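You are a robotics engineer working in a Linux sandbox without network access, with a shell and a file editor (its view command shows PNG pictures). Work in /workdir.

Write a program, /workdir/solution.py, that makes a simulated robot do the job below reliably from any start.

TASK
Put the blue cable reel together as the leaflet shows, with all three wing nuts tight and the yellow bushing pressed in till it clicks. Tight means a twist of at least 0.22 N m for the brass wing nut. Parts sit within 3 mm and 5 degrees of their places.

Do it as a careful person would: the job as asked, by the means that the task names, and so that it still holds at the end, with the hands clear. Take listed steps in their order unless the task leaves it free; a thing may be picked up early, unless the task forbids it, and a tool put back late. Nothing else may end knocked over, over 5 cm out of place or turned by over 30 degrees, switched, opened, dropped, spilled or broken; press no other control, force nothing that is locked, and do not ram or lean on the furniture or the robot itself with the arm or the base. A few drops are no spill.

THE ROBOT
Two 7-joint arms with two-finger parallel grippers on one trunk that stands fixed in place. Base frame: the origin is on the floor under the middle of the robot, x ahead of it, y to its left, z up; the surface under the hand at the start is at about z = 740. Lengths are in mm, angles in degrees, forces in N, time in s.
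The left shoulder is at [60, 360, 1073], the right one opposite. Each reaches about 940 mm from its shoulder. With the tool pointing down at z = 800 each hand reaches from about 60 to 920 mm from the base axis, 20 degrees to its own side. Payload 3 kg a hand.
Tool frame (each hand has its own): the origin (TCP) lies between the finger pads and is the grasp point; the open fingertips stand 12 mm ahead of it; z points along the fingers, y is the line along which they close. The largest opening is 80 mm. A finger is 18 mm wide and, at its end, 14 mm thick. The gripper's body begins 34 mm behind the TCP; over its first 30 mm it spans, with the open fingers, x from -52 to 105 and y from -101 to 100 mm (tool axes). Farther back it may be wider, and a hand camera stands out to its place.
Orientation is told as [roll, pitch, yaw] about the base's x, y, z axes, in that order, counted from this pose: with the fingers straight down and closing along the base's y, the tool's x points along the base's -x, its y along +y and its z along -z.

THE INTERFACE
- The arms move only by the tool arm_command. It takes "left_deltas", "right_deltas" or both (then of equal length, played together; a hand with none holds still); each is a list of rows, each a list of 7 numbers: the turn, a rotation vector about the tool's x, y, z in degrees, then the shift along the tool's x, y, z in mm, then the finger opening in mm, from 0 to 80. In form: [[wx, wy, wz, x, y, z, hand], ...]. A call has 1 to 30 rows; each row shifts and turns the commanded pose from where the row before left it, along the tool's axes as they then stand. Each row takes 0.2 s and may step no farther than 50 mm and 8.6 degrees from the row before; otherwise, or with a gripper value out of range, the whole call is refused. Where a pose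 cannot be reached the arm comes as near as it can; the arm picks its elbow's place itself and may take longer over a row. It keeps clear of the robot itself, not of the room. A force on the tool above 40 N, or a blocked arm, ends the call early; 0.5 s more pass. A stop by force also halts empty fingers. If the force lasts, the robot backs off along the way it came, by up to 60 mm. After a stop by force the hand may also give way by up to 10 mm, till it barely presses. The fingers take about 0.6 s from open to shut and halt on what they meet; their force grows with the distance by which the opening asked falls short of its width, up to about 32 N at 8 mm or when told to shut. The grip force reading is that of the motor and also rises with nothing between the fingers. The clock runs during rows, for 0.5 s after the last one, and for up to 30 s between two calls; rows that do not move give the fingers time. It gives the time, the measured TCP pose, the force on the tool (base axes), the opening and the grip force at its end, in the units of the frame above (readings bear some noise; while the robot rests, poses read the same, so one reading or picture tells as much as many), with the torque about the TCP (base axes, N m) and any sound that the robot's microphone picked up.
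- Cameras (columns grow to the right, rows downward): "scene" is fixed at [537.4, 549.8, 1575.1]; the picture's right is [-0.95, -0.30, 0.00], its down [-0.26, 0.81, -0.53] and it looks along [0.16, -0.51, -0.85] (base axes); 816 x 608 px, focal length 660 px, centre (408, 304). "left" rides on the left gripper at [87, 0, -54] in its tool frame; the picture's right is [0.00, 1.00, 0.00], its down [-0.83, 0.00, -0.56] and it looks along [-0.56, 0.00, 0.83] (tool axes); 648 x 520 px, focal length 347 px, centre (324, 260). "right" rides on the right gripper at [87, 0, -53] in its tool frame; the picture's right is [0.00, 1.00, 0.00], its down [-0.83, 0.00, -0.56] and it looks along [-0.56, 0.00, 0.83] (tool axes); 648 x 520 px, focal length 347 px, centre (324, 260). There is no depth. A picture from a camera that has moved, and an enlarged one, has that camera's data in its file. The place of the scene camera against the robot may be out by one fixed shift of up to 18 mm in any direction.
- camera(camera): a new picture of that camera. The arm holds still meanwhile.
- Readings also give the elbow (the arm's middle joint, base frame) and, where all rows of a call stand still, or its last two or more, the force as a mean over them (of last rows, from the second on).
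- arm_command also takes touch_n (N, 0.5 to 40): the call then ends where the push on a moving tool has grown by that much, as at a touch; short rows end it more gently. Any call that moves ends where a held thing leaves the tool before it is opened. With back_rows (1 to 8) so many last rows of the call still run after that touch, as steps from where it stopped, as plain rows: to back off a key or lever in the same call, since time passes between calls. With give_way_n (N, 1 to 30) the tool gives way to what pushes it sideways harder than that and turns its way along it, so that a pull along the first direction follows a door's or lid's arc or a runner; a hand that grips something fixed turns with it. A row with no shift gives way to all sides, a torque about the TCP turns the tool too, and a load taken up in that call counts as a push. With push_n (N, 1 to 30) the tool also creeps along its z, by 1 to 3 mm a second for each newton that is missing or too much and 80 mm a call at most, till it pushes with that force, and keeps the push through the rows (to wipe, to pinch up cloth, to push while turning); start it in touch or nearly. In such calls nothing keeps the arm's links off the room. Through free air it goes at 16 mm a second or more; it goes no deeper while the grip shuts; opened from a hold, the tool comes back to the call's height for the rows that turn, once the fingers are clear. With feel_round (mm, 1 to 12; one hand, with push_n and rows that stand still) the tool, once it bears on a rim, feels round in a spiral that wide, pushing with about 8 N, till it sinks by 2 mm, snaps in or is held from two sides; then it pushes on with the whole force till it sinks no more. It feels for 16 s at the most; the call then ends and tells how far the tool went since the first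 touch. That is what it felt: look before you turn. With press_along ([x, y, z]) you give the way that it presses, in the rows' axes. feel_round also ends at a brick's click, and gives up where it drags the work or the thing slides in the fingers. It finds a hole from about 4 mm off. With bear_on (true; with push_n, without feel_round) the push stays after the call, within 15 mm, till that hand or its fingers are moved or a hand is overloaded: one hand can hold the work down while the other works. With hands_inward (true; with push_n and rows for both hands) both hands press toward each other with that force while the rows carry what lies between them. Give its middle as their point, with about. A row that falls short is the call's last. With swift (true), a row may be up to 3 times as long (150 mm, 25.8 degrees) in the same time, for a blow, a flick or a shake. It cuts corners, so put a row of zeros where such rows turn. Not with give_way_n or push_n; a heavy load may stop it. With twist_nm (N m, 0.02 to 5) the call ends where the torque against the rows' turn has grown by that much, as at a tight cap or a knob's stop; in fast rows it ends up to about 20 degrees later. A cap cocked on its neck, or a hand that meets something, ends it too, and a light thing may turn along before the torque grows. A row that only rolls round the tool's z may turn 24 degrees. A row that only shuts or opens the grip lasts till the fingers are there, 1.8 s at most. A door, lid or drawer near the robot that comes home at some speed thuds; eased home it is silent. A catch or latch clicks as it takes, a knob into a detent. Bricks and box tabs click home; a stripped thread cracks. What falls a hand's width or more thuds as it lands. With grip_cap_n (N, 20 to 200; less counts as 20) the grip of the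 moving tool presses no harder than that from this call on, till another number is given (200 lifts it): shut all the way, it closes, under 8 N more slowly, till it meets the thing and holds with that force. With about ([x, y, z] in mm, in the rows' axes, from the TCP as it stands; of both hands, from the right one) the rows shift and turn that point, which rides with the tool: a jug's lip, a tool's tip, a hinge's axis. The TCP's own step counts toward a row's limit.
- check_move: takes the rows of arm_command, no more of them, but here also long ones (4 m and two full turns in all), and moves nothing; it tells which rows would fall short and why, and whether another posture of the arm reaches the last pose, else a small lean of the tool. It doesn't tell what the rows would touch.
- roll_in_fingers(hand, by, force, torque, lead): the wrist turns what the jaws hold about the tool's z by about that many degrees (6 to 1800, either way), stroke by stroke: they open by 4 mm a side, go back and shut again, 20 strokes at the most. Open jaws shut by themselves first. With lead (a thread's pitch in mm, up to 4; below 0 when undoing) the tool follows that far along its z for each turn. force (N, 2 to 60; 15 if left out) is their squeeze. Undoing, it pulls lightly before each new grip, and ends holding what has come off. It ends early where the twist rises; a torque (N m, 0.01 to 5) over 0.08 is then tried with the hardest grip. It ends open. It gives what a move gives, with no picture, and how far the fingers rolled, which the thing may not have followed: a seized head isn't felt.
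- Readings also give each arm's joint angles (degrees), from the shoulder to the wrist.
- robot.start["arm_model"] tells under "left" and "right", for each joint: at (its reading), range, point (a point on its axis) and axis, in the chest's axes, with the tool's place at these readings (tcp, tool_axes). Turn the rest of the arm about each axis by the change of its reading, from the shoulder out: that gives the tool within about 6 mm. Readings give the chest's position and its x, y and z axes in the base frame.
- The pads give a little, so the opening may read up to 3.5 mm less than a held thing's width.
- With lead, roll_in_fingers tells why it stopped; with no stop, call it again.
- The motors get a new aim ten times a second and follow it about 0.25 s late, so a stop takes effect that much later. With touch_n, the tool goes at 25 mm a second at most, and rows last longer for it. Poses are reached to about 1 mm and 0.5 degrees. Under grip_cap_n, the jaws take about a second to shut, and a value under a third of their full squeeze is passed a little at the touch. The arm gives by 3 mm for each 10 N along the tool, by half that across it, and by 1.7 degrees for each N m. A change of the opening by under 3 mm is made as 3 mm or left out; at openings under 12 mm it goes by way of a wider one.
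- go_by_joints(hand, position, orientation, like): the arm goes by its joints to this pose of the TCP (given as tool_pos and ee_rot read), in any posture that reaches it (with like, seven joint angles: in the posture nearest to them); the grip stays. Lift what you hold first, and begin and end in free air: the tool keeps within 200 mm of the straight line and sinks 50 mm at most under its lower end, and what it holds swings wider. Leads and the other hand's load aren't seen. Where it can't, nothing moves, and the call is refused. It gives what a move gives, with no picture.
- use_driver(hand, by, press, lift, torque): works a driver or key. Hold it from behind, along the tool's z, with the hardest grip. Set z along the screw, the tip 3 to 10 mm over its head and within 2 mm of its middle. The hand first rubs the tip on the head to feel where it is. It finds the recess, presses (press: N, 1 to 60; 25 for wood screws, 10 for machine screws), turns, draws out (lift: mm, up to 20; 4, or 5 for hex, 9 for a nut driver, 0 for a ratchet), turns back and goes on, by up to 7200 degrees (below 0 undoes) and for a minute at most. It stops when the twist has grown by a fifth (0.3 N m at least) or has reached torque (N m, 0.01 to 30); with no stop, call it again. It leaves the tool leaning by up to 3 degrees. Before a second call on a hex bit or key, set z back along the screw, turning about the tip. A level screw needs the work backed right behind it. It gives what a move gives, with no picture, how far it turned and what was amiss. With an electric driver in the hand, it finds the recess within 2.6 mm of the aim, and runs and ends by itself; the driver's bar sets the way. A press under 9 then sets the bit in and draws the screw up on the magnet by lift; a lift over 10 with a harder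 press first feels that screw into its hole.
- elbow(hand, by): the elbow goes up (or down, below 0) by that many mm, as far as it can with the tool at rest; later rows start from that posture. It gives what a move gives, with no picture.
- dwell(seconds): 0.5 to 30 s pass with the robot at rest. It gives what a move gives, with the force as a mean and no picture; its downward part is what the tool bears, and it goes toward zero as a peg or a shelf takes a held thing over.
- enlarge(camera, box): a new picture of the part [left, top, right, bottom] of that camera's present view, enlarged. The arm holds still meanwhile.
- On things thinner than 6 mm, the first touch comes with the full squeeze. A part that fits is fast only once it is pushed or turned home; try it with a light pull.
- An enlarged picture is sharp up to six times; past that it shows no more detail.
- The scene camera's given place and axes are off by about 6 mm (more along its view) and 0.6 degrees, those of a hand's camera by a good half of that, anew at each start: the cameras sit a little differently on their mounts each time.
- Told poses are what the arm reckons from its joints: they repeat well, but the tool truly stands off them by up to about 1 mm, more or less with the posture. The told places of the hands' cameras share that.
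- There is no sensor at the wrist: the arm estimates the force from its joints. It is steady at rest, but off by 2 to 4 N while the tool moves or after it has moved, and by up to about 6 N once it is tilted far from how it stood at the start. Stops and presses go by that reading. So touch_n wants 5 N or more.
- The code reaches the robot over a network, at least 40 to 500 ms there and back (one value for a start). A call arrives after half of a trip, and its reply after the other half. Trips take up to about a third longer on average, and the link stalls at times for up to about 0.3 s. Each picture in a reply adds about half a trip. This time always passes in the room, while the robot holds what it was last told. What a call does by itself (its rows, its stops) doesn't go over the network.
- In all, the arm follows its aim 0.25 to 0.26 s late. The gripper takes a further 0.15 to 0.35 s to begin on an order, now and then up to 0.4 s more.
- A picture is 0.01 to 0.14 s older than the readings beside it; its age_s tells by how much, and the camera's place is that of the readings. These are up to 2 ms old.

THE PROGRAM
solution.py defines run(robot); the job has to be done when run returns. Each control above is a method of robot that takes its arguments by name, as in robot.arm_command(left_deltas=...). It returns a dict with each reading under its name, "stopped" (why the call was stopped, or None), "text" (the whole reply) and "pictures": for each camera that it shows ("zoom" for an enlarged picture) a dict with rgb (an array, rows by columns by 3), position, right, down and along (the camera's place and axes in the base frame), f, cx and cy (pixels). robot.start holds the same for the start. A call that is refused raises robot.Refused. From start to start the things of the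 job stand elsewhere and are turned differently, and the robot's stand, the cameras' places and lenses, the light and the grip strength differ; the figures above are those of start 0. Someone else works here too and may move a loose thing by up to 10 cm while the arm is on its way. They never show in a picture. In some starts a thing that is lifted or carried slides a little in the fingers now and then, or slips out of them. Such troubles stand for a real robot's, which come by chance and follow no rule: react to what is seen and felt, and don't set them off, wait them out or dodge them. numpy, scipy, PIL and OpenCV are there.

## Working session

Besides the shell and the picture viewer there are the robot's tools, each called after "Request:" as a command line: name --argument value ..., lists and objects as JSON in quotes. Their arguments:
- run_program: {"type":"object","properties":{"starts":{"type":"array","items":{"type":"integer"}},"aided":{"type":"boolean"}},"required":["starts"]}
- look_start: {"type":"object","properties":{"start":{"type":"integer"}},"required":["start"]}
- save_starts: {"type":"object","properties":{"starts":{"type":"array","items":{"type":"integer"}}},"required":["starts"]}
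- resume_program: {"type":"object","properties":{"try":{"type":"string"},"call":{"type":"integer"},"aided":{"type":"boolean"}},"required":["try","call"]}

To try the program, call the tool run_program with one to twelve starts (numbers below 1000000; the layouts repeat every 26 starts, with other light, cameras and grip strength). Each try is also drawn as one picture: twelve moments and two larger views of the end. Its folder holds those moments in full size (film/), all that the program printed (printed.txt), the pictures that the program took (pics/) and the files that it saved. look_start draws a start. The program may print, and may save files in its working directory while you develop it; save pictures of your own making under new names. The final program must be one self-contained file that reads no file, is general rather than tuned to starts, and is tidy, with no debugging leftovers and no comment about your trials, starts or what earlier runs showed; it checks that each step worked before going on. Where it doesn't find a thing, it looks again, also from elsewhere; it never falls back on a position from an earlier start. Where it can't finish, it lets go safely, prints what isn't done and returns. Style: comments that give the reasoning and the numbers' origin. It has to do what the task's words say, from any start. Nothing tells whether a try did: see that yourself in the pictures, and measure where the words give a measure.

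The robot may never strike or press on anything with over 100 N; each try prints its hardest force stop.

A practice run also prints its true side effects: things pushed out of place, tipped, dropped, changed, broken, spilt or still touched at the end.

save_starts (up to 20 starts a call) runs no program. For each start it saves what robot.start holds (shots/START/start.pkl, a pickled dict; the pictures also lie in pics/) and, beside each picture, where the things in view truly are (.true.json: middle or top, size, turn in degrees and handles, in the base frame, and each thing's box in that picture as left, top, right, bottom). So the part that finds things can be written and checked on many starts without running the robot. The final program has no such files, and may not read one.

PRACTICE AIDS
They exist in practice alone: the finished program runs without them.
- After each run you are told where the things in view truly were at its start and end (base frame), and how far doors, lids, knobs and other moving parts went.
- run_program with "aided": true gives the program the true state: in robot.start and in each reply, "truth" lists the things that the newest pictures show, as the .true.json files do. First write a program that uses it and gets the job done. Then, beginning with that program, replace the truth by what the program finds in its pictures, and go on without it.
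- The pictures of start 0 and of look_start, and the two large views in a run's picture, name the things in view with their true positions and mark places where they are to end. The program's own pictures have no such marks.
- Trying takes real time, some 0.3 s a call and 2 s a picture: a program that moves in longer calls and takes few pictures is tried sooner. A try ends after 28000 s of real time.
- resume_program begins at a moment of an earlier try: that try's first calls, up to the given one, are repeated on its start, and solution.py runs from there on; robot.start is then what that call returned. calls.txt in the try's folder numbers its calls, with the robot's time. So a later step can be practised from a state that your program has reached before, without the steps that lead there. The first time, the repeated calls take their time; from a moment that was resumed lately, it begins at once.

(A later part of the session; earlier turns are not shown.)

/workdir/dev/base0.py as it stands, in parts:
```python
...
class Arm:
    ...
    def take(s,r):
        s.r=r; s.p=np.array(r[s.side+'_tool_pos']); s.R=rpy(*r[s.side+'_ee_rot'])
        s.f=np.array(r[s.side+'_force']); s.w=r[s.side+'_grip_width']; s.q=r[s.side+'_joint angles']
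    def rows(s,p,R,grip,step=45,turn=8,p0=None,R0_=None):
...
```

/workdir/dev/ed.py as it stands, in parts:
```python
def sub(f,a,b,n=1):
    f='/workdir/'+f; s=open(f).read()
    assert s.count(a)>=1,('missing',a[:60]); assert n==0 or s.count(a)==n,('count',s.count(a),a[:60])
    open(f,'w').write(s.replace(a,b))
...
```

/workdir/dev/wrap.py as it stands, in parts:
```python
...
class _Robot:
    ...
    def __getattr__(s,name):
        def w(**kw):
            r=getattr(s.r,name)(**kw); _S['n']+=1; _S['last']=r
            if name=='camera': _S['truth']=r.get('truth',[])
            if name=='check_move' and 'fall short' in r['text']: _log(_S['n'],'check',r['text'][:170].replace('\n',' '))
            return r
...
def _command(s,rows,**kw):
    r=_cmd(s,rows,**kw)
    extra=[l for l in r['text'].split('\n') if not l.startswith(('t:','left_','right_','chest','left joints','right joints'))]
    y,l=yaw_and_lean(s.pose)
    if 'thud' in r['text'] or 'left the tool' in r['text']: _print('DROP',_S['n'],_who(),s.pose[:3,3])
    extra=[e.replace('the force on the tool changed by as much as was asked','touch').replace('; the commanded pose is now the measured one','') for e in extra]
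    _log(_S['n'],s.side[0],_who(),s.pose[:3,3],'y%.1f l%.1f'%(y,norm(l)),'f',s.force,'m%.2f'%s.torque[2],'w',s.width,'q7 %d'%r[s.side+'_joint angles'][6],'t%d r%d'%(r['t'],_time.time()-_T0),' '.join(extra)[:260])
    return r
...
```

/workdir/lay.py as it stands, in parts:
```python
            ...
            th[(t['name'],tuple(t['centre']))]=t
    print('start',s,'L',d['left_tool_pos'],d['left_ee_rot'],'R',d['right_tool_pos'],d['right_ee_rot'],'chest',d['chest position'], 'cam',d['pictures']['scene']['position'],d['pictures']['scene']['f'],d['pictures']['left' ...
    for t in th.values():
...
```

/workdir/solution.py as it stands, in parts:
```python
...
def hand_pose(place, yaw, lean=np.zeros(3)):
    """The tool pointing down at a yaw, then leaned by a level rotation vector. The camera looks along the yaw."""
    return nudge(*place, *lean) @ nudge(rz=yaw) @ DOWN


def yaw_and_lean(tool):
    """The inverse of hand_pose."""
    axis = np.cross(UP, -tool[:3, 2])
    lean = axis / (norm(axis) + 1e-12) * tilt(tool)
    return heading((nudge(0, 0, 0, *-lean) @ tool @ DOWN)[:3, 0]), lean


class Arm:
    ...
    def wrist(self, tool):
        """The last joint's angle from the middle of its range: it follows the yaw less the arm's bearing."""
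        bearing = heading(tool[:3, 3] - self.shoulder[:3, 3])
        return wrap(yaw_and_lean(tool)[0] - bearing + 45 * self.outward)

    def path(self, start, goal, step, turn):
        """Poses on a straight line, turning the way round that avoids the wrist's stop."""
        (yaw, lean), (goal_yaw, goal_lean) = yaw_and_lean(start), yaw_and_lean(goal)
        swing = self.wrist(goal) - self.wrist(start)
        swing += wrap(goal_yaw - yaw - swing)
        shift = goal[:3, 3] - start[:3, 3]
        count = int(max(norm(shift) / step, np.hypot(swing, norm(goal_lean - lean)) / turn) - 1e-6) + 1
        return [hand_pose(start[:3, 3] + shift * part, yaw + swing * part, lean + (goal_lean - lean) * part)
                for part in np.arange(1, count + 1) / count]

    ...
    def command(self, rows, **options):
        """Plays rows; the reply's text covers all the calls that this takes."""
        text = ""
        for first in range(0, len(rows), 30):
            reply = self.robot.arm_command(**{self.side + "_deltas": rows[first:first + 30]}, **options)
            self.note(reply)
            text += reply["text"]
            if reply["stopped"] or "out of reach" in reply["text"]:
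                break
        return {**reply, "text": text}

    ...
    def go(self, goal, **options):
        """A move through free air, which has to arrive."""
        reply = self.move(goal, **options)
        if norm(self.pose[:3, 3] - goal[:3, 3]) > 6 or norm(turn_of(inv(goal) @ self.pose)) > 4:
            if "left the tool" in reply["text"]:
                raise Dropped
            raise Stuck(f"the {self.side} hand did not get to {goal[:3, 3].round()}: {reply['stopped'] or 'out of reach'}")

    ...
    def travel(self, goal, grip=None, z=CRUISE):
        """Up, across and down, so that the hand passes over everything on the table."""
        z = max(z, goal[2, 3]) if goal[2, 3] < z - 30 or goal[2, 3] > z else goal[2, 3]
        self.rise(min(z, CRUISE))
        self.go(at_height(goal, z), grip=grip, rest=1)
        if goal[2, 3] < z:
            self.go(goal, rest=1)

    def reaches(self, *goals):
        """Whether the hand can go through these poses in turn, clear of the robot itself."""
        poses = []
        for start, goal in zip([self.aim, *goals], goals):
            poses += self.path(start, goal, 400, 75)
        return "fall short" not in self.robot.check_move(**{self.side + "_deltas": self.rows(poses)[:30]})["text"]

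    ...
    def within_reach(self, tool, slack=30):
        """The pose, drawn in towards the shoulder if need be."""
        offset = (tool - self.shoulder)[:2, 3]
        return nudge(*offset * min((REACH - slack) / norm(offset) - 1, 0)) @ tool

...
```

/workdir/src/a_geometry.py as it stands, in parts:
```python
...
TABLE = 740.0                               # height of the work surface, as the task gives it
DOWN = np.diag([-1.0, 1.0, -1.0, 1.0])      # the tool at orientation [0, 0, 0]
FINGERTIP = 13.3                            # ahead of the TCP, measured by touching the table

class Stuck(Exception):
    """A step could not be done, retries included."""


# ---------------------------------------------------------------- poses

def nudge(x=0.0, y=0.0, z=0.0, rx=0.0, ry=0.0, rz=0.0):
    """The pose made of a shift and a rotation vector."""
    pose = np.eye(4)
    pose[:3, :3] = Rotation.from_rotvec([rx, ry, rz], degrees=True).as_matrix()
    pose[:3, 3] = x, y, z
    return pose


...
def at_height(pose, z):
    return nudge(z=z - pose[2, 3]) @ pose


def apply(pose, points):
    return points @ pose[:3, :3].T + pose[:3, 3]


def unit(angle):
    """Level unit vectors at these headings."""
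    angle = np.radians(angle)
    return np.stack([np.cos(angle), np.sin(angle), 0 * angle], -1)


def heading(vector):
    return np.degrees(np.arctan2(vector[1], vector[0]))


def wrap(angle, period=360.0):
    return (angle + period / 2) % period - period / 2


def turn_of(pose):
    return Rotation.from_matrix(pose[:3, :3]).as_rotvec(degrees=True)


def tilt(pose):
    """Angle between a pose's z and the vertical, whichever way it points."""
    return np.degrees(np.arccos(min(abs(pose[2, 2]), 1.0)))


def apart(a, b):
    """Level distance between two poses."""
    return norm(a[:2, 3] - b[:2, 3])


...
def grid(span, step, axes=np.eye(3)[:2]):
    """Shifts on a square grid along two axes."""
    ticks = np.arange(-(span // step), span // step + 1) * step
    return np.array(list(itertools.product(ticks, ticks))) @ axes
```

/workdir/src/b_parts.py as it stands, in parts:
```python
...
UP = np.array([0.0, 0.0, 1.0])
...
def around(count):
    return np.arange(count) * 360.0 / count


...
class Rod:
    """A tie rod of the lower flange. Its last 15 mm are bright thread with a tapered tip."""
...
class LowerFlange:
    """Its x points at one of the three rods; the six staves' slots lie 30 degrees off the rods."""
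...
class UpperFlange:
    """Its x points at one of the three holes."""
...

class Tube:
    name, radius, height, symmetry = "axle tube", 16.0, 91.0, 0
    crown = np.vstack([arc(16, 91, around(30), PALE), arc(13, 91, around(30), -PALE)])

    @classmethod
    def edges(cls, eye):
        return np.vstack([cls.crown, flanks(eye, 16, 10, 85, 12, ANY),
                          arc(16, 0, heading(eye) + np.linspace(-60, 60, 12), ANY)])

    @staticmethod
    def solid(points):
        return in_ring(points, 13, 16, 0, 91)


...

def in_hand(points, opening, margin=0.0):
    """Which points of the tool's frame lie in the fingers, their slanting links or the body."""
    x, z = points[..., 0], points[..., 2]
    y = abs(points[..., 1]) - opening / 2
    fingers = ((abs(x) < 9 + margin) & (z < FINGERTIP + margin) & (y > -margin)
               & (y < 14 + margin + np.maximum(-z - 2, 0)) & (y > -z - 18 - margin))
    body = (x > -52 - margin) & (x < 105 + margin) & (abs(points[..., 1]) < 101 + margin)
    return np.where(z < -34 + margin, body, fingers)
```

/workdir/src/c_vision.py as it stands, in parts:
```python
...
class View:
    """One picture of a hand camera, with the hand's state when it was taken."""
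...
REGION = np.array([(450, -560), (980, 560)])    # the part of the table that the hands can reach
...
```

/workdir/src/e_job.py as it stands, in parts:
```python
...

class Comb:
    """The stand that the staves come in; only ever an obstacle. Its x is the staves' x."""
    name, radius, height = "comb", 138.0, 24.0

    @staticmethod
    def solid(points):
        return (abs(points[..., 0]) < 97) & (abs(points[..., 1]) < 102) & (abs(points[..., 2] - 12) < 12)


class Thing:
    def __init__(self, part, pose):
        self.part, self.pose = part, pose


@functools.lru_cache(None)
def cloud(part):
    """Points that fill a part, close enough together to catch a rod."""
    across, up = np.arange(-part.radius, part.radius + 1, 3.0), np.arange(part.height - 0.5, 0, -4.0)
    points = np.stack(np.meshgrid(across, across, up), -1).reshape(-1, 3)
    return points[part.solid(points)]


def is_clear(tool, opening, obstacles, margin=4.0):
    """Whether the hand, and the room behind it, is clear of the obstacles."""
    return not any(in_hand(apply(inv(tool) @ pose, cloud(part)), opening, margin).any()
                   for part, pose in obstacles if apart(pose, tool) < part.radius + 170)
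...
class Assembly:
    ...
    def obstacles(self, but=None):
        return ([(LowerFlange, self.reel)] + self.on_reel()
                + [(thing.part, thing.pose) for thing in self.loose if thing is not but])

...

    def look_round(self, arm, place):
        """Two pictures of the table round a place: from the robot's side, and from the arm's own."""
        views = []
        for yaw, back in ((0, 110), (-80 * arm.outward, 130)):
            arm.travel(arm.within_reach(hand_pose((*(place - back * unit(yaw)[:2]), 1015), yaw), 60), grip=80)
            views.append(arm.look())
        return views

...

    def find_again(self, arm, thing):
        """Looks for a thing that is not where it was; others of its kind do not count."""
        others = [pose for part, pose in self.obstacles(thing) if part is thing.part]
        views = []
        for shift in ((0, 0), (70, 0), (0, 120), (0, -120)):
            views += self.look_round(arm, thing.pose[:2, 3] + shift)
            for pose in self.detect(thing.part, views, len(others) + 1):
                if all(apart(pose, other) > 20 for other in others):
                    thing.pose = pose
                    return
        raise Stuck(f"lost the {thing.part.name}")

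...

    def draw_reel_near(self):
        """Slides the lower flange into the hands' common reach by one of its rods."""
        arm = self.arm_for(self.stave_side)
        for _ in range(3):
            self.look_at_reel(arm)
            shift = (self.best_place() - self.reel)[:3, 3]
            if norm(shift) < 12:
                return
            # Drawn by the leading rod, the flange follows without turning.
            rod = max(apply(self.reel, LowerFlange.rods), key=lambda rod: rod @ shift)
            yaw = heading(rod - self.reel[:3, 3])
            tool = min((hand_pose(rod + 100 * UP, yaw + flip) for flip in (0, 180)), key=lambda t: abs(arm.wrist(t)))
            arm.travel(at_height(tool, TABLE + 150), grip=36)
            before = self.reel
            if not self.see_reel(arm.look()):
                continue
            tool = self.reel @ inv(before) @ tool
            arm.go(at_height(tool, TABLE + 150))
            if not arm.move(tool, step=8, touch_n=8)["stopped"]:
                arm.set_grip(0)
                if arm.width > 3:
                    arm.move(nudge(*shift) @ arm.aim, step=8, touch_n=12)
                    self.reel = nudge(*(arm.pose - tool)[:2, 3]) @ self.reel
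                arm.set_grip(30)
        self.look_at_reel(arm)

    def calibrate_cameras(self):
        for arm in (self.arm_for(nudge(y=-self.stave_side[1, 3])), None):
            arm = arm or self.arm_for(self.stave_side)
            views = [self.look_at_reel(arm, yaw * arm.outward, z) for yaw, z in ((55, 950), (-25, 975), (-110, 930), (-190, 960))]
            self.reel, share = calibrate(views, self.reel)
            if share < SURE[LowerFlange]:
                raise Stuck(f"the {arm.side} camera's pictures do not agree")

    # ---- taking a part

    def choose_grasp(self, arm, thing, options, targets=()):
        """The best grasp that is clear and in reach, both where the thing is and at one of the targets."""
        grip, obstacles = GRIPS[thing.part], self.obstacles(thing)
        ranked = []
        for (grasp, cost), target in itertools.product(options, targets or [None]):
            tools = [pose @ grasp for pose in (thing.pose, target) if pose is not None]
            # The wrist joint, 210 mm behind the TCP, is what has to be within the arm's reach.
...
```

View /workdir/start0/pics/000_scene.png

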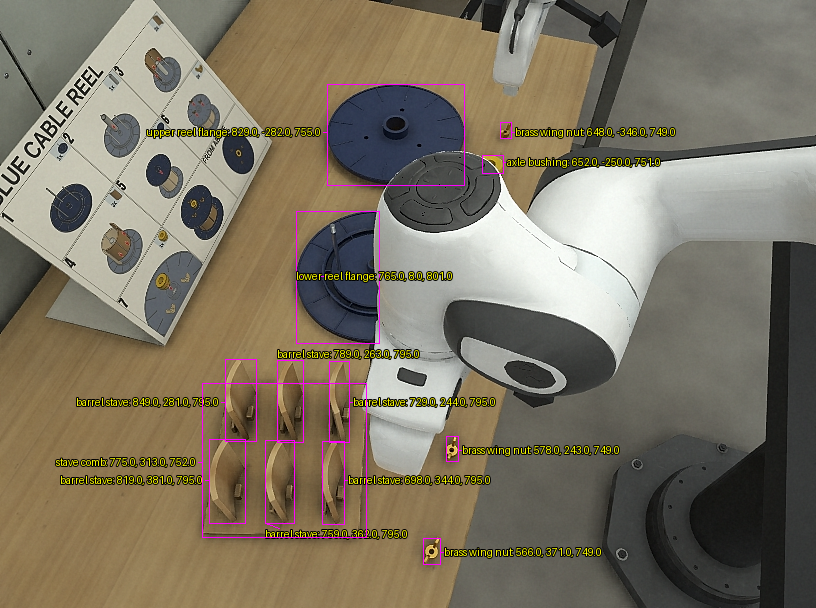

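```bash
cd /workdir && ls runs runs/*/ | head -100; cat dev/off.py dev/show.py dev/state.py dev/ed.py dev/x1.py dev/x2.py dev/t4.py; ls shots/0 shots/0/pics; cat shots/0/pics/*scene.true.json | head -c 2500
```

```text
runs:
002_start0
003_start0
004_start0
005_start0
006_start0
007_start0
008_start0
009_start0
010_start0
011_start0
012_start0
013_start0
014_start0
015_start0
016_start0
017_start0
018_start0
019_start0
020_start0
021_start0
022_start3
022_start4
023_start3
023_start4
024_start4
025_start4

runs/002_start0/:
calls.txt
film.png
pics
printed.txt
solution.py

runs/003_start0/:
calls.txt
film.png
printed.txt
solution.py

runs/004_start0/:
calls.txt
film.png
printed.txt
solution.py

runs/005_start0/:
calls.txt
film.png
printed.txt
solution.py

runs/006_start0/:
calls.txt
film.png
printed.txt
solution.py

runs/007_start0/:
calls.txt
film.png
printed.txt
solution.py

runs/008_start0/:
calls.txt
film.png
printed.txt
solution.py

runs/009_start0/:
calls.txt
film.png
printed.txt
solution.py

runs/010_start0/:
calls.txt
film.png
printed.txt
solution.py

runs/011_start0/:
calls.txt
film.png
printed.txt
solution.py

runs/012_start0/:
calls.txt
film.png
printed.txt
solution.py

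runs/013_start0/:
calls.txt
film.png
printed.txt
solution.py
import sys,json,glob,pickle,time,os
from PIL import Image
exec(''.join(open(f).read() for f in sorted(glob.glob('/workdir/src/[a-e]*.py'))))
if os.path.exists('/workdir/pics/m.png'): os.remove('/workdir/pics/m.png')
np.set_printoptions(precision=2,suppress=True,linewidth=200)
PARTS={p.name:p for p in(LowerFlange,UpperFlange,Tube,Stave,Nut,Bushing,Rod,Comb)}
NAMES={LowerFlange:'lower reel flange',UpperFlange:'upper reel flange',Tube:'axle tube',Stave:'barrel stave',Nut:'brass wing nut',Bushing:'axle bushing'}
class FA:
    def __init__(s,side): s.mount=np.eye(4); s.side=side; s.doubt=4
class Run:
    def __init__(s,n,cal=True,start=''):
        s.dir=glob.glob('/workdir/runs/%03d_start%s'%(n,start or '*'))[0]; s.log=pickle.load(open(glob.glob(s.dir+'/**/log.pkl',recursive=True)[0],'rb')); s.meta={m['n']:m for m in s.log['views']}; s.cal=cal; s.files=sorted((f for f in glob.glob(s.dir+'/pics/*.png') if not os.path.basename(f).startswith('000') and 'scene' not in f),key=lambda f:int(os.path.basename(f).split('_')[0])); s.fits=s.log['fits']
    def view(s,n):
        m=s.meta[n]; f=s.files[list(s.meta).index(n)]; d=json.load(open(f[:-4]+'.json')); d['rgb']=np.array(Image.open(f).convert('RGB'))
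        a=FA(m['side']); a.pose=m['tool']; a.width=m['opening']
        if s.cal and 'mount_'+m['side'] in s.log: a.mount=s.log['mount_'+m['side']]; a.doubt=.3
        v=View(d,a); v.n=n; v.truth=m['truth']; v.who=m['who']; return v
def truepose(part,t):
    T=upright(t['centre'],t['foot_top_z'][0],t['yaw']+(90 if part is Stave else 0))
    return T@nudge(x=3.9) if part is Stave else T
def overlay(v,items,S=1.0,others=(),gain=1,box=None):
    im=cv2.resize(np.clip(v.rgb[...,:3]*gain,0,255).astype(np.uint8),None,fx=S,fy=S,interpolation=cv2.INTER_CUBIC)
    for j,(part,pose) in enumerate(items):
        E=v.visible_edges(part,pose,others)
        if not len(E): continue
        T=inv(v.pose)@pose; at=v.project(T,E)[0]; m,n,s=v.match(T,E,2); ok=(norm(m-at,axis=1)<1.2)&(s>2*FAINT)
        for q,o in zip((at+.5)*S-.5,ok): cv2.circle(im,(int(q[0]*16),int(q[1]*16)),16,(0,255,0) if o else (255,0,0),-1,cv2.LINE_AA,4)
    if box: im=im[int(box[1]*S):int(box[3]*S),int(box[0]*S):int(box[2]*S)].copy()
    cv2.putText(im,str(v.n),(4,14),0,0.5,(255,0,255),1)
    return im
def sheet(ims,cols,out='/workdir/pics/m.png'):
    ims=list(ims)
    while len(ims)%cols: ims.append(0*ims[0])
    Image.fromarray(np.vstack([np.hstack(ims[i:i+cols]) for i in range(0,len(ims),cols)])).save(out)
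def desc(T): return 'xyz %s yaw %.1f tilt %.1f'%(T[:3,3],heading(T[:3,0]),tilt(T))
exec(open('/workdir/dev/off.py').read())
# show.py run cols view...   overlays the logged fits
R=Run(int(sys.argv[1].split(':')[0]),start=(sys.argv[1]+':').split(':')[1]); ims=[]
for a in sys.argv[3:]:
    n=int(a); v=R.view(n); fs=[f for f in R.fits if f['views']==[n]]; best={}
    for f in fs:
        if f['part'] not in best or f['share']>best[f['part']]['share']: best[f['part']]=f
    im=None
    for f in best.values():
        im=overlay(v,[(PARTS[f['part']],f['T'])],others=[(PARTS[p],q) for p,q in f['others']]) if im is None else np.where((lambda o:((o==[0,255,0]).all(2)|(o==[255,0,0]).all(2))[...,None])(o:=overlay(v,[(PARTS[f['part']],f['T'])],others=[(PARTS[p],q) for p,q in f['others']])),o,im)
    ims.append(overlay(v,[]) if im is None else im)
sheet(ims,int(sys.argv[2]))
import pickle,sys,glob,numpy as np
S=pickle.load(open(glob.glob('/workdir/runs/%s*/log.pkl'%sys.argv[1])[0],'rb'))['states']
def L(o):
    if isinstance(o,np.ndarray): return np.round(o,6).tolist()
    if isinstance(o,dict): return {k:L(v) for k,v in o.items()}
    if isinstance(o,(list,tuple)): return [L(v) for v in o]
    return o
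print('STATE=',repr(L(S[int(sys.argv[2])])))
def sub(f,a,b,n=1):
    f='/workdir/'+f; s=open(f).read()
    assert s.count(a)>=1,('missing',a[:60]); assert n==0 or s.count(a)==n,('count',s.count(a),a[:60])
    open(f,'w').write(s.replace(a,b))
def between(f,a,b,new):
    f='/workdir/'+f; s=open(f).read(); i=s.index(a); j=s.index(b,i) if b else len(s)
    open(f,'w').write(s[:i]+new+s[j:])
A,B,C,D,E='src/a_geometry.py','src/b_parts.py','src/c_vision.py','src/d_arm.py','src/e_job.py'
def run(robot):
    robot=_Robot(robot)
    job=Assembly(robot); arm,holder=job.right,job.left
    job.reel=upright((677.2,2.6),TABLE,9.3)
    arm.grip=0
    def tr():
        v=arm.look()
        _log('   TRUE',[(t['name'][:9],t['centre'],t['yaw']) for t in v.truth if t['name'] in('brass wing nut','upper reel flange') and t['centre'][2]>800])
    rod=np.array([658.5,-49.7])
    arm.set_grip(22)
    tr()
    z=874.5
    top=lambda yaw,dz=0: hand_pose((*rod,z+dz),yaw)
    def roll(by,**kw):
        return arm.command(arm.rows([arm.aim@nudge(rz=by*k/9) for k in range(1,10)]),**kw)
    arm.move(top(185),grip=18,rest=2)
    for s in range(16):
        if s==8: job.hold_reel(holder,np.array([*rod,851]))
        t0=_time.time()
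        if s<10:
            r=arm.move(top(-25),turn=23.5,twist_nm=0.4)
        else:
            for yaw in(115,80,45,10,-25):
                r=arm.move(top(yaw),turn=12,rest=1)
                _log('      gf',r['right_grasp_force'],[robot.dwell(seconds=0.5)['right_ft_torque'][2] for _ in range(2)])
            if arm.width>21: break
        z-=0.45*(z>870)
        ps=[top(-20,12),top(-20,17)]+arm.path(top(-20,17),top(185,17),45,23.5)+[top(185,17),top(185,10),top(185,5),top(185)]
        arm.command(arm.rows(ps)); arm.aim=ps[-1]
        _log('   stroke',s,'real %.1f'%(_time.time()-t0))
        if s in(1,3,7,11,12,13): tr()
    tr()
    arm.move(arm.aim@nudge(rz=-15)); arm.rise(); tr()
def experiment(robot):
    job=Assembly(robot); job.survey(); job.calibrate_cameras()
    def drop(thing,z,to,at=0.5,turn=0,step=45):
        arm,held,_=job.take(thing,[])
        if z>30: arm.go(nudge(z=z-25)@arm.aim)
        goal=nudge(*(np.array(to)-arm.aim[:2,3]))@arm.aim@nudge(rz=turn)
        ps=arm.path(arm.aim,goal,step,8); rows=arm.rows(ps)
        for r in rows[max(int(len(rows)*at)-2,0):]: r[6]=arm.width+24
        arm.grip=arm.width+24; arm.command(rows); arm.aim=arm.pose
        job.loose.remove(thing)
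        vs=job.look_round(arm,np.array(to))
        _log('   TRUE',[(t['name'][-5:],t['centre'],t['yaw'],t.get('tilt')) for t in vs[-1].truth if _NAMES[thing.part.name]==t['name']])
    st=sorted(job.things(Stave),key=lambda t:(round(t.pose[1,3]/100),t.pose[0,3]))
    _log([t.pose[:2,3] for t in st])
    r=job.reel[:2,3]
    drop(job.things(Bushing)[0],140,(600,-350))
    for n in job.things(Nut): drop(n,130,n.pose[:2,3]+((-20,140) if n.pose[1,3]>0 else (60,-140)),0.5)
    drop(job.things(Tube)[0],130,(600,330),0.6)
    drop(st[0],25,r+(10,95),0.99,-60,20)
    drop(st[1],130,(600,130),0.9,40)
    drop(st[4],130,st[4].pose[:2,3]+(-10,-60),0.5,30,20)
    drop(job.things(UpperFlange)[0],140,r+(60,-150),0.99)
    _save(job,'dropped')
    arm=job.arm_for(nudge(y=1)); arm.park()
    for spot in((590,430),(600,300),(620,150)):
        for lean in(52,70,90):
            out=''
            for h in range(0,360,45):
                for cam in(0,180):
                    T=hand_pose((*spot,822),h+cam,lean*unit(h-90))
                    out+='+' if arm.reaches(hand_pose((*spot,930),h+cam),at_height(T,900),T) else '.'
                out+=' '
            _log('LEAN',spot,lean,out)
exec(open('/workdir/dev/off.py').read())
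for a in sys.argv[1:]:
  n,st=a.split(':'); R=Run(int(n),cal=False,start=st); vs=[R.view(n) for n in list(R.meta)[:4]]; items=[]
  _l=locate
  def locate(*a):
    r=_l0(*a); print('%.2f'%r[1],end=' '); return r
  _l0=globals().get('_l0',_l)
  for part,c in {LowerFlange: 1, UpperFlange: 1, Tube: 1, Stave: 6, Nut: 3, Bushing: 1}.items():
    t=time.time(); f=Assembly.detect(part,vs,c); items+=[(part,p) for p in f]; print(part.name,len(f),'%.1fs'%(time.time()-t))
sheet([overlay(v,items) for v in vs],2)
shots/0:
pics
start.pkl

shots/0/pics:
000_left.json
000_left.png
000_left.true.json
000_right.json
000_right.png
000_right.true.json
000_scene.json
000_scene.png
000_scene.true.json
{"time_s": 0.0, "things": [{"name": "lower reel flange", "centre": [765.0, 8.0, 801.0], "size": [240.0, 240.0, 122.0], "yaw": -101.0, "tilt": 0, "foot_top_z": [740.0, 862.0], "box": [296, 211, 379, 343]}, {"name": "barrel stave", "centre": [698.0, 344.0, 795.0], "size": [71.0, 15.0, 95.0], "yaw": -73.0, "tilt": 0, "foot_top_z": [748.0, 843.0], "box": [322, 441, 344, 524]}, {"name": "barrel stave", "centre": [759.0, 362.0, 795.0], "size": [71.0, 15.0, 95.0], "yaw": -73.0, "tilt": 0, "foot_top_z": [748.0, 843.0], "box": [265, 440, 294, 523]}, {"name": "barrel stave", "centre": [819.0, 381.0, 795.0], "size": [71.0, 15.0, 95.0], "yaw": -73.0, "tilt": 0, "foot_top_z": [748.0, 843.0], "box": [209, 439, 245, 523]}, {"name": "barrel stave", "centre": [729.0, 244.0, 795.0], "size": [71.0, 15.0, 95.0], "yaw": -73.0, "tilt": 0, "foot_top_z": [748.0, 843.0], "box": [329, 361, 349, 442]}, {"name": "barrel stave", "centre": [789.0, 263.0, 795.0], "size": [71.0, 15.0, 95.0], "yaw": -73.0, "tilt": 0, "foot_top_z": [748.0, 843.0], "box": [277, 360, 303, 442]}, {"name": "barrel stave", "centre": [849.0, 281.0, 795.0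], "size": [71.0, 15.0, 95.0], "yaw": -73.0, "tilt": 0, "foot_top_z": [748.0, 843.0], "box": [225, 359, 256, 441]}, {"name": "axle tube", "centre": [620.0, 215.0, 785.0], "size": [32.0, 32.0, 91.0], "yaw": -95.0, "tilt": 0, "foot_top_z": [740.0, 831.0]}, {"name": "upper reel flange", "centre": [829.0, -282.0, 755.0], "size": [240.0, 240.0, 31.0], "yaw": -84.0, "tilt": 0, "foot_top_z": [740.0, 771.0], "box": [327, 84, 464, 185]}, {"name": "axle bushing", "centre": [652.0, -250.0, 751.0], "size": [42.0, 42.0, 22.0], "yaw": -75.0, "tilt": 0, "foot_top_z": [740.0, 762.0], "box": [482, 155, 503, 173]}, {"name": "brass wing nut", "centre": [578.0, 243.0, 749.0], "size": [34.0, 15.0, 19.0], "yaw": -91.0, "tilt": 0, "foot_top_z": [740.0, 759.0], "box": [446, 436, 458, 461]}, {"name": "brass wing nut", "centre": [566.0, 371.0, 749.0], "size": [34.0, 15.0, 19.0], "yaw": -105.0, "tilt": 0, "foot_top_z": [740.0, 759.0], "box": [423, 538, 440, 564]}, {"name": "brass wing nut", "centre": [648.0, -346.0, 749.0], "size": [34.0, 15.0, 19.0], "yaw": -108.0, "tilt": 0, "foot_top_z": [740.0, 759.0], "box": [500, 122, 511, 138]}, {"name": "stave comb", "centre": [775.0, 313.0, 752.0], "size": [200.0, 190.0, 24.0], "yaw": -73.0, "tilt": 0, "foot_top_z": [740.0, 764.0], "box": [202, 383, 366, 537]}]}
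```

```bash
cd /workdir && mkdir -p old && cp -r src old/src_v1 && cat > /tmp/e1.py <<'EOF'
exec(open('/workdir/dev/ed.py').read())
# ---- parts: closed reel
sub(B,'''class Tube:
''','''class ClosedReel(UpperFlange):
    """The upper flange in its place, where the rods' bright tips fill its holes."""

    @staticmethod
    def edges(eye):
        return np.vstack([UpperFlange.edges(eye)[:-36],
                          *[Rod.edges(eye, rod - 96 * UP) for rod in LowerFlange.rods]])


class Tube:
''')
sub(B,'''def in_hand(points''','''class Comb:
    """The stand that the staves come in; only ever an obstacle. Its x is the staves' x."""
    name, radius, height = "comb", 138.0, 24.0

    @staticmethod
    def solid(points):
        return (abs(points[..., 0]) < 97) & (abs(points[..., 1]) < 102) & (abs(points[..., 2] - 12) < 12)


@functools.lru_cache(None)
def cloud(part):
    """Points that fill a part, close enough together to catch a rod."""
    across, up = np.arange(-part.radius, part.radius + 1, 3.0), np.arange(part.height - 0.5, 0, -3.0)
    points = np.stack(np.meshgrid(across, across, up), -1).reshape(-1, 3)
    return points[part.solid(points)]


def under_hand(opening):
    """Points of the tool's frame on the sides of the hand that face the work."""
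    body = itertools.product(np.linspace(-52, 105, 14), np.linspace(-101, 101, 18), [-34])
    finger = (0, FINGERTIP), (7, FINGERTIP), (14, FINGERTIP), (22, -10), (30, -18), (38, -26)
    return np.array([*body, *[(x, side * (opening / 2 + y), z) for x in (-9, 0, 9) for side in (-1, 1) for y, z in finger]])


def in_hand(points''')
sub(A,'''class Stuck(Exception):
    """A step could not be done, retries included."""
''','''class Stuck(Exception):
    """A step could not be done, retries included."""


class Astray(Exception):
    """A thing is not where it was taken to be, on the table or in the fingers."""

    def __init__(self, thing):
        super().__init__(thing.part.name)
        self.thing = thing
''')
EOF
python3 /tmp/e1.py
cat > src/d_arm.py <<'EOF'
# ---------------------------------------------------------------- moving

CRUISE = 930.0      # TCP height at which the empty hand clears the finished reel by 40 mm
REACH = 800.0       # level reach from a shoulder with the fingers down, from the task's figures


def hand_pose(place, yaw, lean=np.zeros(3)):
    """The tool pointing down at a yaw, then leaned by a level rotation vector. The camera looks along the yaw."""
    return nudge(*place, *lean) @ nudge(rz=yaw) @ DOWN


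def yaw_and_lean(tool):
    """The inverse of hand_pose."""
    axis = np.cross(UP, -tool[:3, 2])
    lean = axis / (norm(axis) + 1e-12) * tilt(tool)
    return heading((nudge(0, 0, 0, *-lean) @ tool @ DOWN)[:3, 0]), lean


def is_clear(tool, opening, obstacles, margin=4.0):
    """Whether the hand, and the room behind it, is clear of the table and the obstacles."""
    return (apply(tool, under_hand(opening))[:, 2].min() > TABLE + 0.9
            and not any(in_hand(apply(inv(tool) @ pose, cloud(part)), opening, margin).any()
                        for part, pose in obstacles if apart(pose, tool) < part.radius + 220))


class Relief:
    """The height of the tallest obstacle within 6 mm of each place, on a 2 mm grid."""

    def __init__(self, obstacles):
        self.heights = np.full(np.diff(REGION, axis=0)[0] // 2, TABLE, np.float32)
        for part, pose in obstacles:
            points = apply(pose, cloud(part))
            np.maximum.at(self.heights, self.cells(points), points[:, 2])
        self.heights = cv2.dilate(self.heights, cv2.getStructuringElement(cv2.MORPH_ELLIPSE, (7, 7)))

    def cells(self, points):
        return tuple(np.clip((points[..., k] - REGION[0, k]) / 2, 0, size - 1).astype(int)
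                     for k, size in enumerate(self.heights.shape))

    def lift(self, points):
        """How far these points have to be raised to pass over everything."""
        return (self.heights[self.cells(points)] - points[..., 2]).max()


class Arm:
    def __init__(self, robot, side):
        self.robot, self.side = robot, side
        self.outward = 1 if side == "left" else -1
        self.shoulder = nudge(60, 360 * self.outward, 1073)
        self.mount = np.eye(4)              # the camera's true place against its told one
        self.doubt = 4.0                    # how far that may be out, until it is calibrated
        self.grip = 80.0
        self.thing = self.held = None       # what is in the fingers, and its pose in the tool's frame
        self.note(robot.start)
        self.aim = self.pose                # where the next row starts from

    def note(self, reply):
        self.pose = nudge(*reply[self.side + "_tool_pos"])
        self.pose[:3, :3] = Rotation.from_euler("xyz", reply[self.side + "_ee_rot"], degrees=True).as_matrix()
        self.pose = self.pose @ DOWN
        self.width = reply[self.side + "_grip_width"]
        self.squeeze = reply[self.side + "_grasp_force"]
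        self.force = np.array(reply[self.side + "_force"])

    def wrist(self, tool):
        """The last joint's angle from the middle of its range: it follows the yaw less the arm's bearing."""
        bearing = heading(tool[:3, 3] - self.shoulder[:3, 3])
        return wrap(yaw_and_lean(tool)[0] - bearing + 45 * self.outward)

    def stretch(self, tool):
        """How far a pose is beyond reach. It is the wrist joint, 210 mm behind the TCP, that counts."""
        return apart(tool @ nudge(z=-210), self.shoulder) - REACH

    def path(self, start, goal, step=45.0, turn=8.0, count=None):
        """Poses on a straight line, turning the way round that avoids the wrist's stop."""
        (yaw, lean), (goal_yaw, goal_lean) = yaw_and_lean(start), yaw_and_lean(goal)
        swing = self.wrist(goal) - self.wrist(start)
        swing += wrap(goal_yaw - yaw - swing)
        shift = goal[:3, 3] - start[:3, 3]
        count = count or int(max(norm(shift) / step, np.hypot(swing, norm(goal_lean - lean)) / turn) - 1e-6) + 1
        return [hand_pose(start[:3, 3] + shift * part, yaw + swing * part, lean + (goal_lean - lean) * part)
                for part in np.arange(1, count + 1) / count]

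    def through(self, goals, step, turn):
        return [pose for start, goal in zip([self.aim, *goals], goals) for pose in self.path(start, goal, step, turn)]

    def rows(self, poses):
        steps = [inv(a) @ b for a, b in zip([self.aim] + poses, poses)]
        return [[*np.round([*turn_of(step), *step[:3, 3]], 4).tolist(), float(self.grip)] for step in steps]

    def command(self, rows, **options):
        """Plays rows; the reply's text covers all the calls that this takes."""
        text = ""
        for first in range(0, len(rows), 30):
            reply = self.robot.arm_command(**{self.side + "_deltas": rows[first:first + 30]}, **options)
            self.note(reply)
            text += reply["text"]
            if reply["stopped"] or "out of reach" in reply["text"]:
                break
        return {**reply, "text": text}

    def move(self, *goals, grip=None, step=45.0, turn=8.0, rest=0, **options):
        """Straight moves through the goals, followed by rest rows. Returns the robot's reply."""
        goals = goals or [self.aim]
        goal = goals[-1]
        self.grip = self.grip if grip is None else grip
        way = inv(self.aim) @ goal
        reply = self.command(self.rows(self.through(goals, step, turn) + [goal] * rest), **options)
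        miss = inv(goal) @ self.pose
        if reply["stopped"] or "out of reach" in reply["text"] or "push_n" in options:
            self.aim = self.pose
        elif norm(way[:3, 3]) > 3 or norm(turn_of(way)) > 3:
            # Part of the miss is lasting, more so after a long way; the next move makes up for that part.
            self.aim = goal @ nudge(*miss[:3, 3] * (0.8 if norm(way[:3, 3]) > 60 else 0.35), *0.3 * turn_of(miss))
        else:
            self.aim = goal
        if self.thing:
            self.thing.pose = self.pose @ self.held
            if self.width < 1.5 or "left the tool" in reply["text"]:
                raise Astray(self.thing)
        return reply

    def go(self, *goals, **options):
        """A move through free air, which has to arrive."""
        reply = self.move(*goals, **options)
        miss = inv(goals[-1]) @ self.pose
        if norm(miss[:3, 3]) > 6 or norm(turn_of(miss)) > 4:
            raise Stuck(f"the {self.side} hand did not get to {goals[-1][:3, 3].round()}: {reply['stopped'] or 'out of reach'}")

    def rise(self, z=CRUISE):
        if self.pose[2, 3] < z - 3:
            self.go(at_height(self.aim, z))

    def travel(self, goal, grip=None):
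        """Up, across and down, so that the hand passes over everything on the table."""
        # A leaning hand's body hangs lower than its fingers, and so may what it holds.
        z = CRUISE + 1.5 * max(tilt(goal), tilt(self.aim), 20) - 30 + 45 * bool(self.thing)
        self.rise(z)
        self.go(at_height(goal, max(z, goal[2, 3])), grip=grip, rest=1)
        if goal[2, 3] < z:
            self.go(goal, rest=1)

    def carry(self, goal, obstacles):
        """Takes what is held to a pose, round tall things rather than over them, and no higher than need be."""
        start, end, relief = self.aim, goal @ inv(self.held), Relief(obstacles)
        part = cloud(self.thing.part)
        load = apply(self.held, part[::len(part) // 500 + 1])
        shapes = np.array([np.vstack([load, under_hand(self.width)]) @ pose[:3, :3].T
                           for pose in [start] + self.path(start, end, count=24)])
        lowest = TABLE - shapes[:, :len(load), 2].min()

        def height(a, b, shapes):
            return relief.lift(np.linspace([*a[:2, 3], 0], [*b[:2, 3], 0], len(shapes))[:, None] + shapes) + 6

        def detours(pose, shape):
            # Only over the strip of the table that the job is known to stand on.
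            xs = 600, 800, start[0, 3], end[0, 3]
            ends = [nudge(*length * unit(angle + heading(pose[:3, 0]))) @ pose
                    for length in (45, 100, 160, 220) for angle in around(12)]
            return [(end, height(pose, end, np.array([shape] * 16))) for end in [pose] + ends
                    if min(xs) <= end[0, 3] <= max(xs) and self.stretch(end) <= max(self.stretch(pose), -15)]

        def route(out, back, middle):
            """The corners of three level legs, and their cost: length, weighted by height."""
            heights = np.maximum.accumulate([start[2, 3], out[1], middle, max(back[1], end[2, 3])])
            corners = [at_height(pose, z) for pose, z in zip((start, out[0], out[0], back[0], back[0], end), heights[1:].repeat(2))]
            points = np.array([pose[:3, 3] for pose in (start, *corners, end)])
            return norm(np.diff(points, axis=0), axis=1) @ (points[1:, 2] / 2 + points[:-1, 2] / 2 - lowest + 20), corners

        best, least = None, np.inf
        pairs = itertools.product(detours(start, shapes[0]), detours(end, shapes[-1]))
        for bound, out, back in sorted(((route(*pair, 0)[0], *pair) for pair in pairs), key=lambda item: item[0]):
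            if bound >= least:
                break
            cost, corners = route(out, back, height(out[0], back[0], shapes))
            if cost < least:
                best, least = corners, cost
        self.go(*best, step=20, turn=7, rest=1)

    def reaches(self, *goals):
        """Whether the hand can go through these poses in turn, clear of the robot itself."""
        rows = self.rows(self.through(goals, 400, 75))[:30]
        return "fall short" not in self.robot.check_move(**{self.side + "_deltas": rows})["text"]

    def set_grip(self, opening):
        self.thing = None
        self.move(grip=opening, rest=2)

    def look(self):
        return View(self.robot.camera(camera=self.side)["pictures"][self.side], self)

    def within_reach(self, tool, slack=30):
        """The pose, drawn in towards the shoulder if need be."""
        offset = (tool - self.shoulder)[:2, 3]
        return nudge(*offset * min((REACH - slack) / norm(offset) - 1, 0)) @ tool

    def park(self):
        self.travel(hand_pose((480, 400 * self.outward, 1000), 0))


EOF
python3 - <<'EOF'
import re
old=open('/workdir/old/src_v1/e_job.py').read()
def part(a,b): return old[old.index(a):old.index(b)]
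open('/tmp/keep1.txt','w').write(part("    def look_round(","    def find_again("))
open('/tmp/keep2.txt','w').write(part("    def draw_reel_near(","    # ---- taking a part"))
EOF
cat /tmp/keep2.txt | head -3
```

```text
    def draw_reel_near(self):
        """Slides the lower flange into the hands' common reach by one of its rods."""
        arm = self.arm_for(self.stave_side)
```

```bash
cd /workdir && ls runs/024_start4 runs/025_start4; cut -c1-200 runs/024_start4/log.txt | tail -95
```

```text
runs/024_start4:
calls.txt
film.png
log.txt
printed.txt
solution.py

runs/025_start4:
calls.txt
film.png
log.pkl
log.txt
printed.txt
solution.py
19 r run<<module> [658.2 -49.7 871.7] y-174.9 l0.1 f [1.1 1.3 4.1] m0.04 w 17.4 q7 -141 t484 r570 
   stroke 6 real 13.0
20 r run<<module> [658.3 -49.9 871.6] y-25.1 l0.2 f [0.2 2.  0.6] m-0.02 w 17.7 q7 49 t487 r576 
21 r run<<module> [658.3 -50.2 870.7] y-174.7 l0.2 f [0.7 1.7 3.8] m-0.03 w 17.4 q7 -142 t490 r580 
   stroke 7 real 10.2
   TRUE [('upper ree', [678.0, 1.0, 851.0], -112.0), ('brass win', [658.0, -50.0, 862.0], 12.0)]
24 l hold_reel<run [677.6 158.  975.5] y-90.0 l37.8 f [0.3 0.4 1.5] m0.14 w 0.0 q7 -95 t494 r583 
25 l hold_reel<run [677.8  99.  879.7] y-89.9 l37.8 f [0.  0.  0.3] m0.12 w 0.0 q7 -94 t496 r584 
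26 l hold_reel<run [677.6  98.9 866.1] y-89.9 l38.3 f [1.5 0.3 1.5] m0.15 w 0.0 q7 -95 t498 r587 stopped in row 7 (left hand): touch; the commanded pose now lies on the row's line, as far along as the
27 l hold_reel<run [677.8  99.  866. ] y-89.9 l38.3 f [-0.2  0.9 10. ] m0.10 w 0.0 q7 -95 t500 r593 
28 r run<<module> [658.1 -50.2 871. ] y-24.9 l0.3 f [0.3 0.8 0.6] m-0.17 w 17.7 q7 49 t502 r602 
29 r run<<module> [657.8 -49.8 870.4] y-174.5 l0.1 f [0.2 1.6 1.6] m0.11 w 17.4 q7 -143 t506 r613 
   stroke 8 real 19.8
30 r run<<module> [658.  -50.2 870.6] y-24.8 l0.2 f [0.4 0.3 0.6] m-0.05 w 17.7 q7 48 t508 r622 
31 r run<<module> [657.9 -49.9 870.3] y-174.6 l0.1 f [1.6 0.7 2.1] m-0.06 w 17.4 q7 -143 t512 r634 
   stroke 9 real 21.6
32 r run<<module> [658.1 -49.8 870.5] y115.5 l0.1 f [ 0.8 -1.2  1. ] m0.05 w 17.7 q7 -79 t514 r641 
      gf 0.7 [0.04, 0.05]
35 r run<<module> [658.1 -49.3 870.5] y80.0 l0.1 f [0.5 0.  2.3] m-0.07 w 17.7 q7 -47 t518 r655 
      gf 0.8 [-0.08, -0.07]
38 r run<<module> [658.5 -49.7 870.1] y45.1 l0.2 f [1.6 2.2 1.1] m-0.12 w 17.7 q7 -16 t521 r670 
      gf 0.6 [-0.12, -0.12]
41 r run<<module> [658.6 -49.8 870.3] y9.9 l0.1 f [1.  1.9 1.3] m-0.16 w 17.7 q7 15 t525 r683 
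      gf 1.0 [-0.16, -0.16]
44 r run<<module> [658.6 -50.  870.1] y-24.9 l0.1 f [1.1 1.5 1.8] m-0.01 w 17.7 q7 47 t529 r697 
      gf 0.9 [-0.02, -0.03]
47 r run<<module> [658.  -49.1 869.5] y-174.9 l0.3 f [0.1 2.2 1.5] m0.24 w 17.4 q7 -144 t535 r717 
   stroke 10 real 82.5
48 r run<<module> [658.1 -49.  869.2] y114.7 l0.2 f [ 1.2 -0.4  0.6] m-0.13 w 17.7 q7 -80 t537 r724 
      gf 0.9 [-0.18, -0.21]
51 r run<<module> [657.9 -49.4 869.5] y80.2 l0.2 f [0.9 0.2 2. ] m-0.16 w 17.7 q7 -48 t540 r736 
      gf 0.5 [-0.16, -0.16]
54 r run<<module> [658.6 -49.7 870.3] y45.0 l0.1 f [-1.1  2.1 -0.4] m-0.09 w 17.7 q7 -16 t544 r748 
      gf 0.7 [-0.11, -0.1]
57 r run<<module> [658.6 -49.9 870. ] y10.1 l0.2 f [ 0.5 -0.1  0.5] m0.00 w 17.7 q7 15 t548 r760 
      gf 0.5 [-0.02, -0.03]
60 r run<<module> [658.5 -50.2 870.1] y-24.9 l0.2 f [3.2 1.7 0.4] m-0.05 w 18.0 q7 46 t552 r775 
      gf 1.8 [-0.05, -0.07]
63 r run<<module> [658.5 -49.4 870.6] y-175.0 l0.2 f [1.4 1.5 2.1] m-0.05 w 17.4 q7 -145 t558 r807 
   stroke 11 real 90.0
   TRUE [('upper ree', [678.0, 0.0, 851.0], -113.0), ('brass win', [658.0, -50.0, 860.0], 13.0)]
65 r run<<module> [658.6 -50.2 869.8] y115.2 l0.1 f [-1.4 -0.4  1.2] m-0.06 w 16.8 q7 -81 t560 r821 
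      gf 5.2 [-0.1, -0.13]
68 r run<<module> [658.3 -49.6 870.1] y80.5 l0.2 f [-0.1 -2.4  2.7] m0.12 w 17.1 q7 -49 t564 r839 
      gf 9.8 [0.01, -0.07]
71 r run<<module> [658.5 -49.  870.3] y45.3 l0.1 f [0.5 1.4 1.7] m0.37 w 18.3 q7 -17 t568 r856 
      gf 17.2 [-0.02, -0.01]
74 r run<<module> [658.4 -49.4 870.8] y10.3 l0.1 f [1.4 1.4 1.6] m0.41 w 18.3 q7 14 t572 r875 
      gf 19.1 [-0.07, -0.08]
77 r run<<module> [658.4 -49.3 869.8] y-24.6 l0.1 f [-1.1 -0.3  1.1] m0.41 w 19.4 q7 46 t576 r894 
      gf 17.6 [0.43, -0.03]
80 r run<<module> [658.5 -49.6 870. ] y-175.7 l0.1 f [0.3 1.5 1.8] m0.08 w 18.3 q7 -145 t582 r920 
   stroke 12 real 111.7
   TRUE [('upper ree', [678.0, -1.0, 851.0], -113.0), ('brass win', [656.0, -49.0, 860.0], -171.0)]
82 r run<<module> [658.7 -52.1 870.3] y114.4 l0.5 f [-2.9 -3.7  2.9] m0.05 w 22.0 q7 -81 t584 r930 
      gf 27.0 [-0.02, -0.07]
85 r run<<module> [658.9 -53.6 869. ] y79.1 l0.2 f [1.2 1.5 2.2] m-0.05 w 18.8 q7 -48 t589 r952 stopped in row 4 (right hand): the held thing left the tool
      gf 0.1 [-0.05, -0.06]
88 r run<<module> [658.1 -51.8 867.6] y44.9 l0.5 f [-0.1 -5.5  0.5] m0.12 w 18.6 q7 -17 t592 r970 
      gf 0.0 [0.12, 0.12]
91 r run<<module> [656.8 -48.6 869.1] y10.0 l0.1 f [-4.1 -0.8 -0.2] m-0.07 w 18.8 q7 14 t596 r988 
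      gf 0.0 [-0.06, -0.05]
94 r run<<module> [658.  -46.8 870.1] y-24.6 l0.4 f [-2.6  4.1 -1.3] m0.04 w 19.1 q7 46 t600 r1007 
      gf 1.2 [0.04, 0.03]
97 r run<<module> [659.7 -49.6 871. ] y-174.9 l0.2 f [-0.2  1.4  2.6] m-0.16 w 19.1 q7 -145 t606 r1049 
   stroke 13 real 128.3
   TRUE [('upper ree', [705.0, 21.0, 851.0], -105.0), ('brass win', [691.0, -30.0, 860.0], -170.0)]
99 r run<<module> [659.5 -50.1 871.2] y115.1 l0.3 f [1.3 2.1 3.3] m-0.22 w 19.1 q7 -82 t608 r1064 
      gf 0.0 [-0.2, -0.21]
102 r run<<module> [658.7 -49.9 870.9] y80.1 l0.1 f [-0.8  1.3  0.3] m-0.06 w 19.1 q7 -50 t612 r1080 
      gf 0.0 [0.0, 0.0]
105 r run<<module> [658.7 -49.4 870.5] y45.0 l0.2 f [-1.1  1.   2.1] m-0.04 w 19.1 q7 -17 t615 r1097 
      gf 0.0 [-0.05, -0.04]
108 r run<<module> [658.9 -50.  869.7] y9.8 l0.0 f [-1.9  1.8  0.6] m-0.02 w 19.1 q7 13 t619 r1114 
      gf 0.1 [-0.04, -0.04]
111 r run<<module> [658.8 -49.4 870.3] y-25.1 l0.2 f [2.2 1.2 0.1] m-0.15 w 19.1 q7 45 t623 r1131 
      gf 0.1 [-0.17, -0.17]
114 r run<<module> [658.8 -49.8 870. ] y-175.1 l0.3 f [-0.3  0.8  6.1] m0.04 w 19.1 q7 -146 t629 r1158 
   stroke 14 real 106.6
115 r run<<module> [659.1 -49.6 870.1] y114.8 l0.1 f [-1.   1.4  2.8] m0.00 w 19.1 q7 -82 t631 r1168 
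      gf 0.1 [0.0, 0.01]
118 r run<<module> [658.5 -50.  870.1] y80.1 l0.1 f [-1.3  2.3  2.3] m-0.12 w 19.1 q7 -51 t635 r1184 
      gf 0.1 [-0.12, -0.12]
121 r run<<module> [658.8 -49.7 869.6] y45.1 l0.1 f [0.  3.1 2.7] m0.02 w 19.1 q7 -19 t638 r1200 
      gf 0.1 [0.02, 0.02]
124 r run<<module> [658.6 -49.8 869.5] y9.8 l0.2 f [0.7 1.8 2. ] m-0.26 w 19.1 q7 13 t642 r1215 
      gf 0.1 [-0.25, -0.25]
127 r run<<module> [658.9 -49.8 870.7] y-25.1 l0.1 f [0.9 2.1 0.4] m-0.06 w 19.1 q7 45 t646 r1229 
      gf 0.0 [-0.06, -0.05]
130 r run<<module> [658.  -50.1 869.4] y-175.1 l0.1 f [1.4 1.3 3.8] m0.04 w 19.1 q7 -147 t652 r1251 
   stroke 15 real 93.6
   TRUE [('upper ree', [710.0, 13.0, 851.0], -101.0), ('brass win', [700.0, -39.0, 860.0], -165.0)]
132 r run<<module> [658.7 -50.3 870. ] y-160.0 l0.3 f [2.3 3.  0.4] m-0.07 w 19.1 q7 -160 t653 r1256 
133 r run<<module> [657.9 -49.9 975.4] y-160.2 l0.3 f [-0.3  1.6  1.7] m-0.12 w 19.1 q7 -163 t654 r1263 
   TRUE [('upper ree', [710.0, 13.0, 851.0], -101.0), ('brass win', [700.0, -39.0, 860.0], -165.0)]
```

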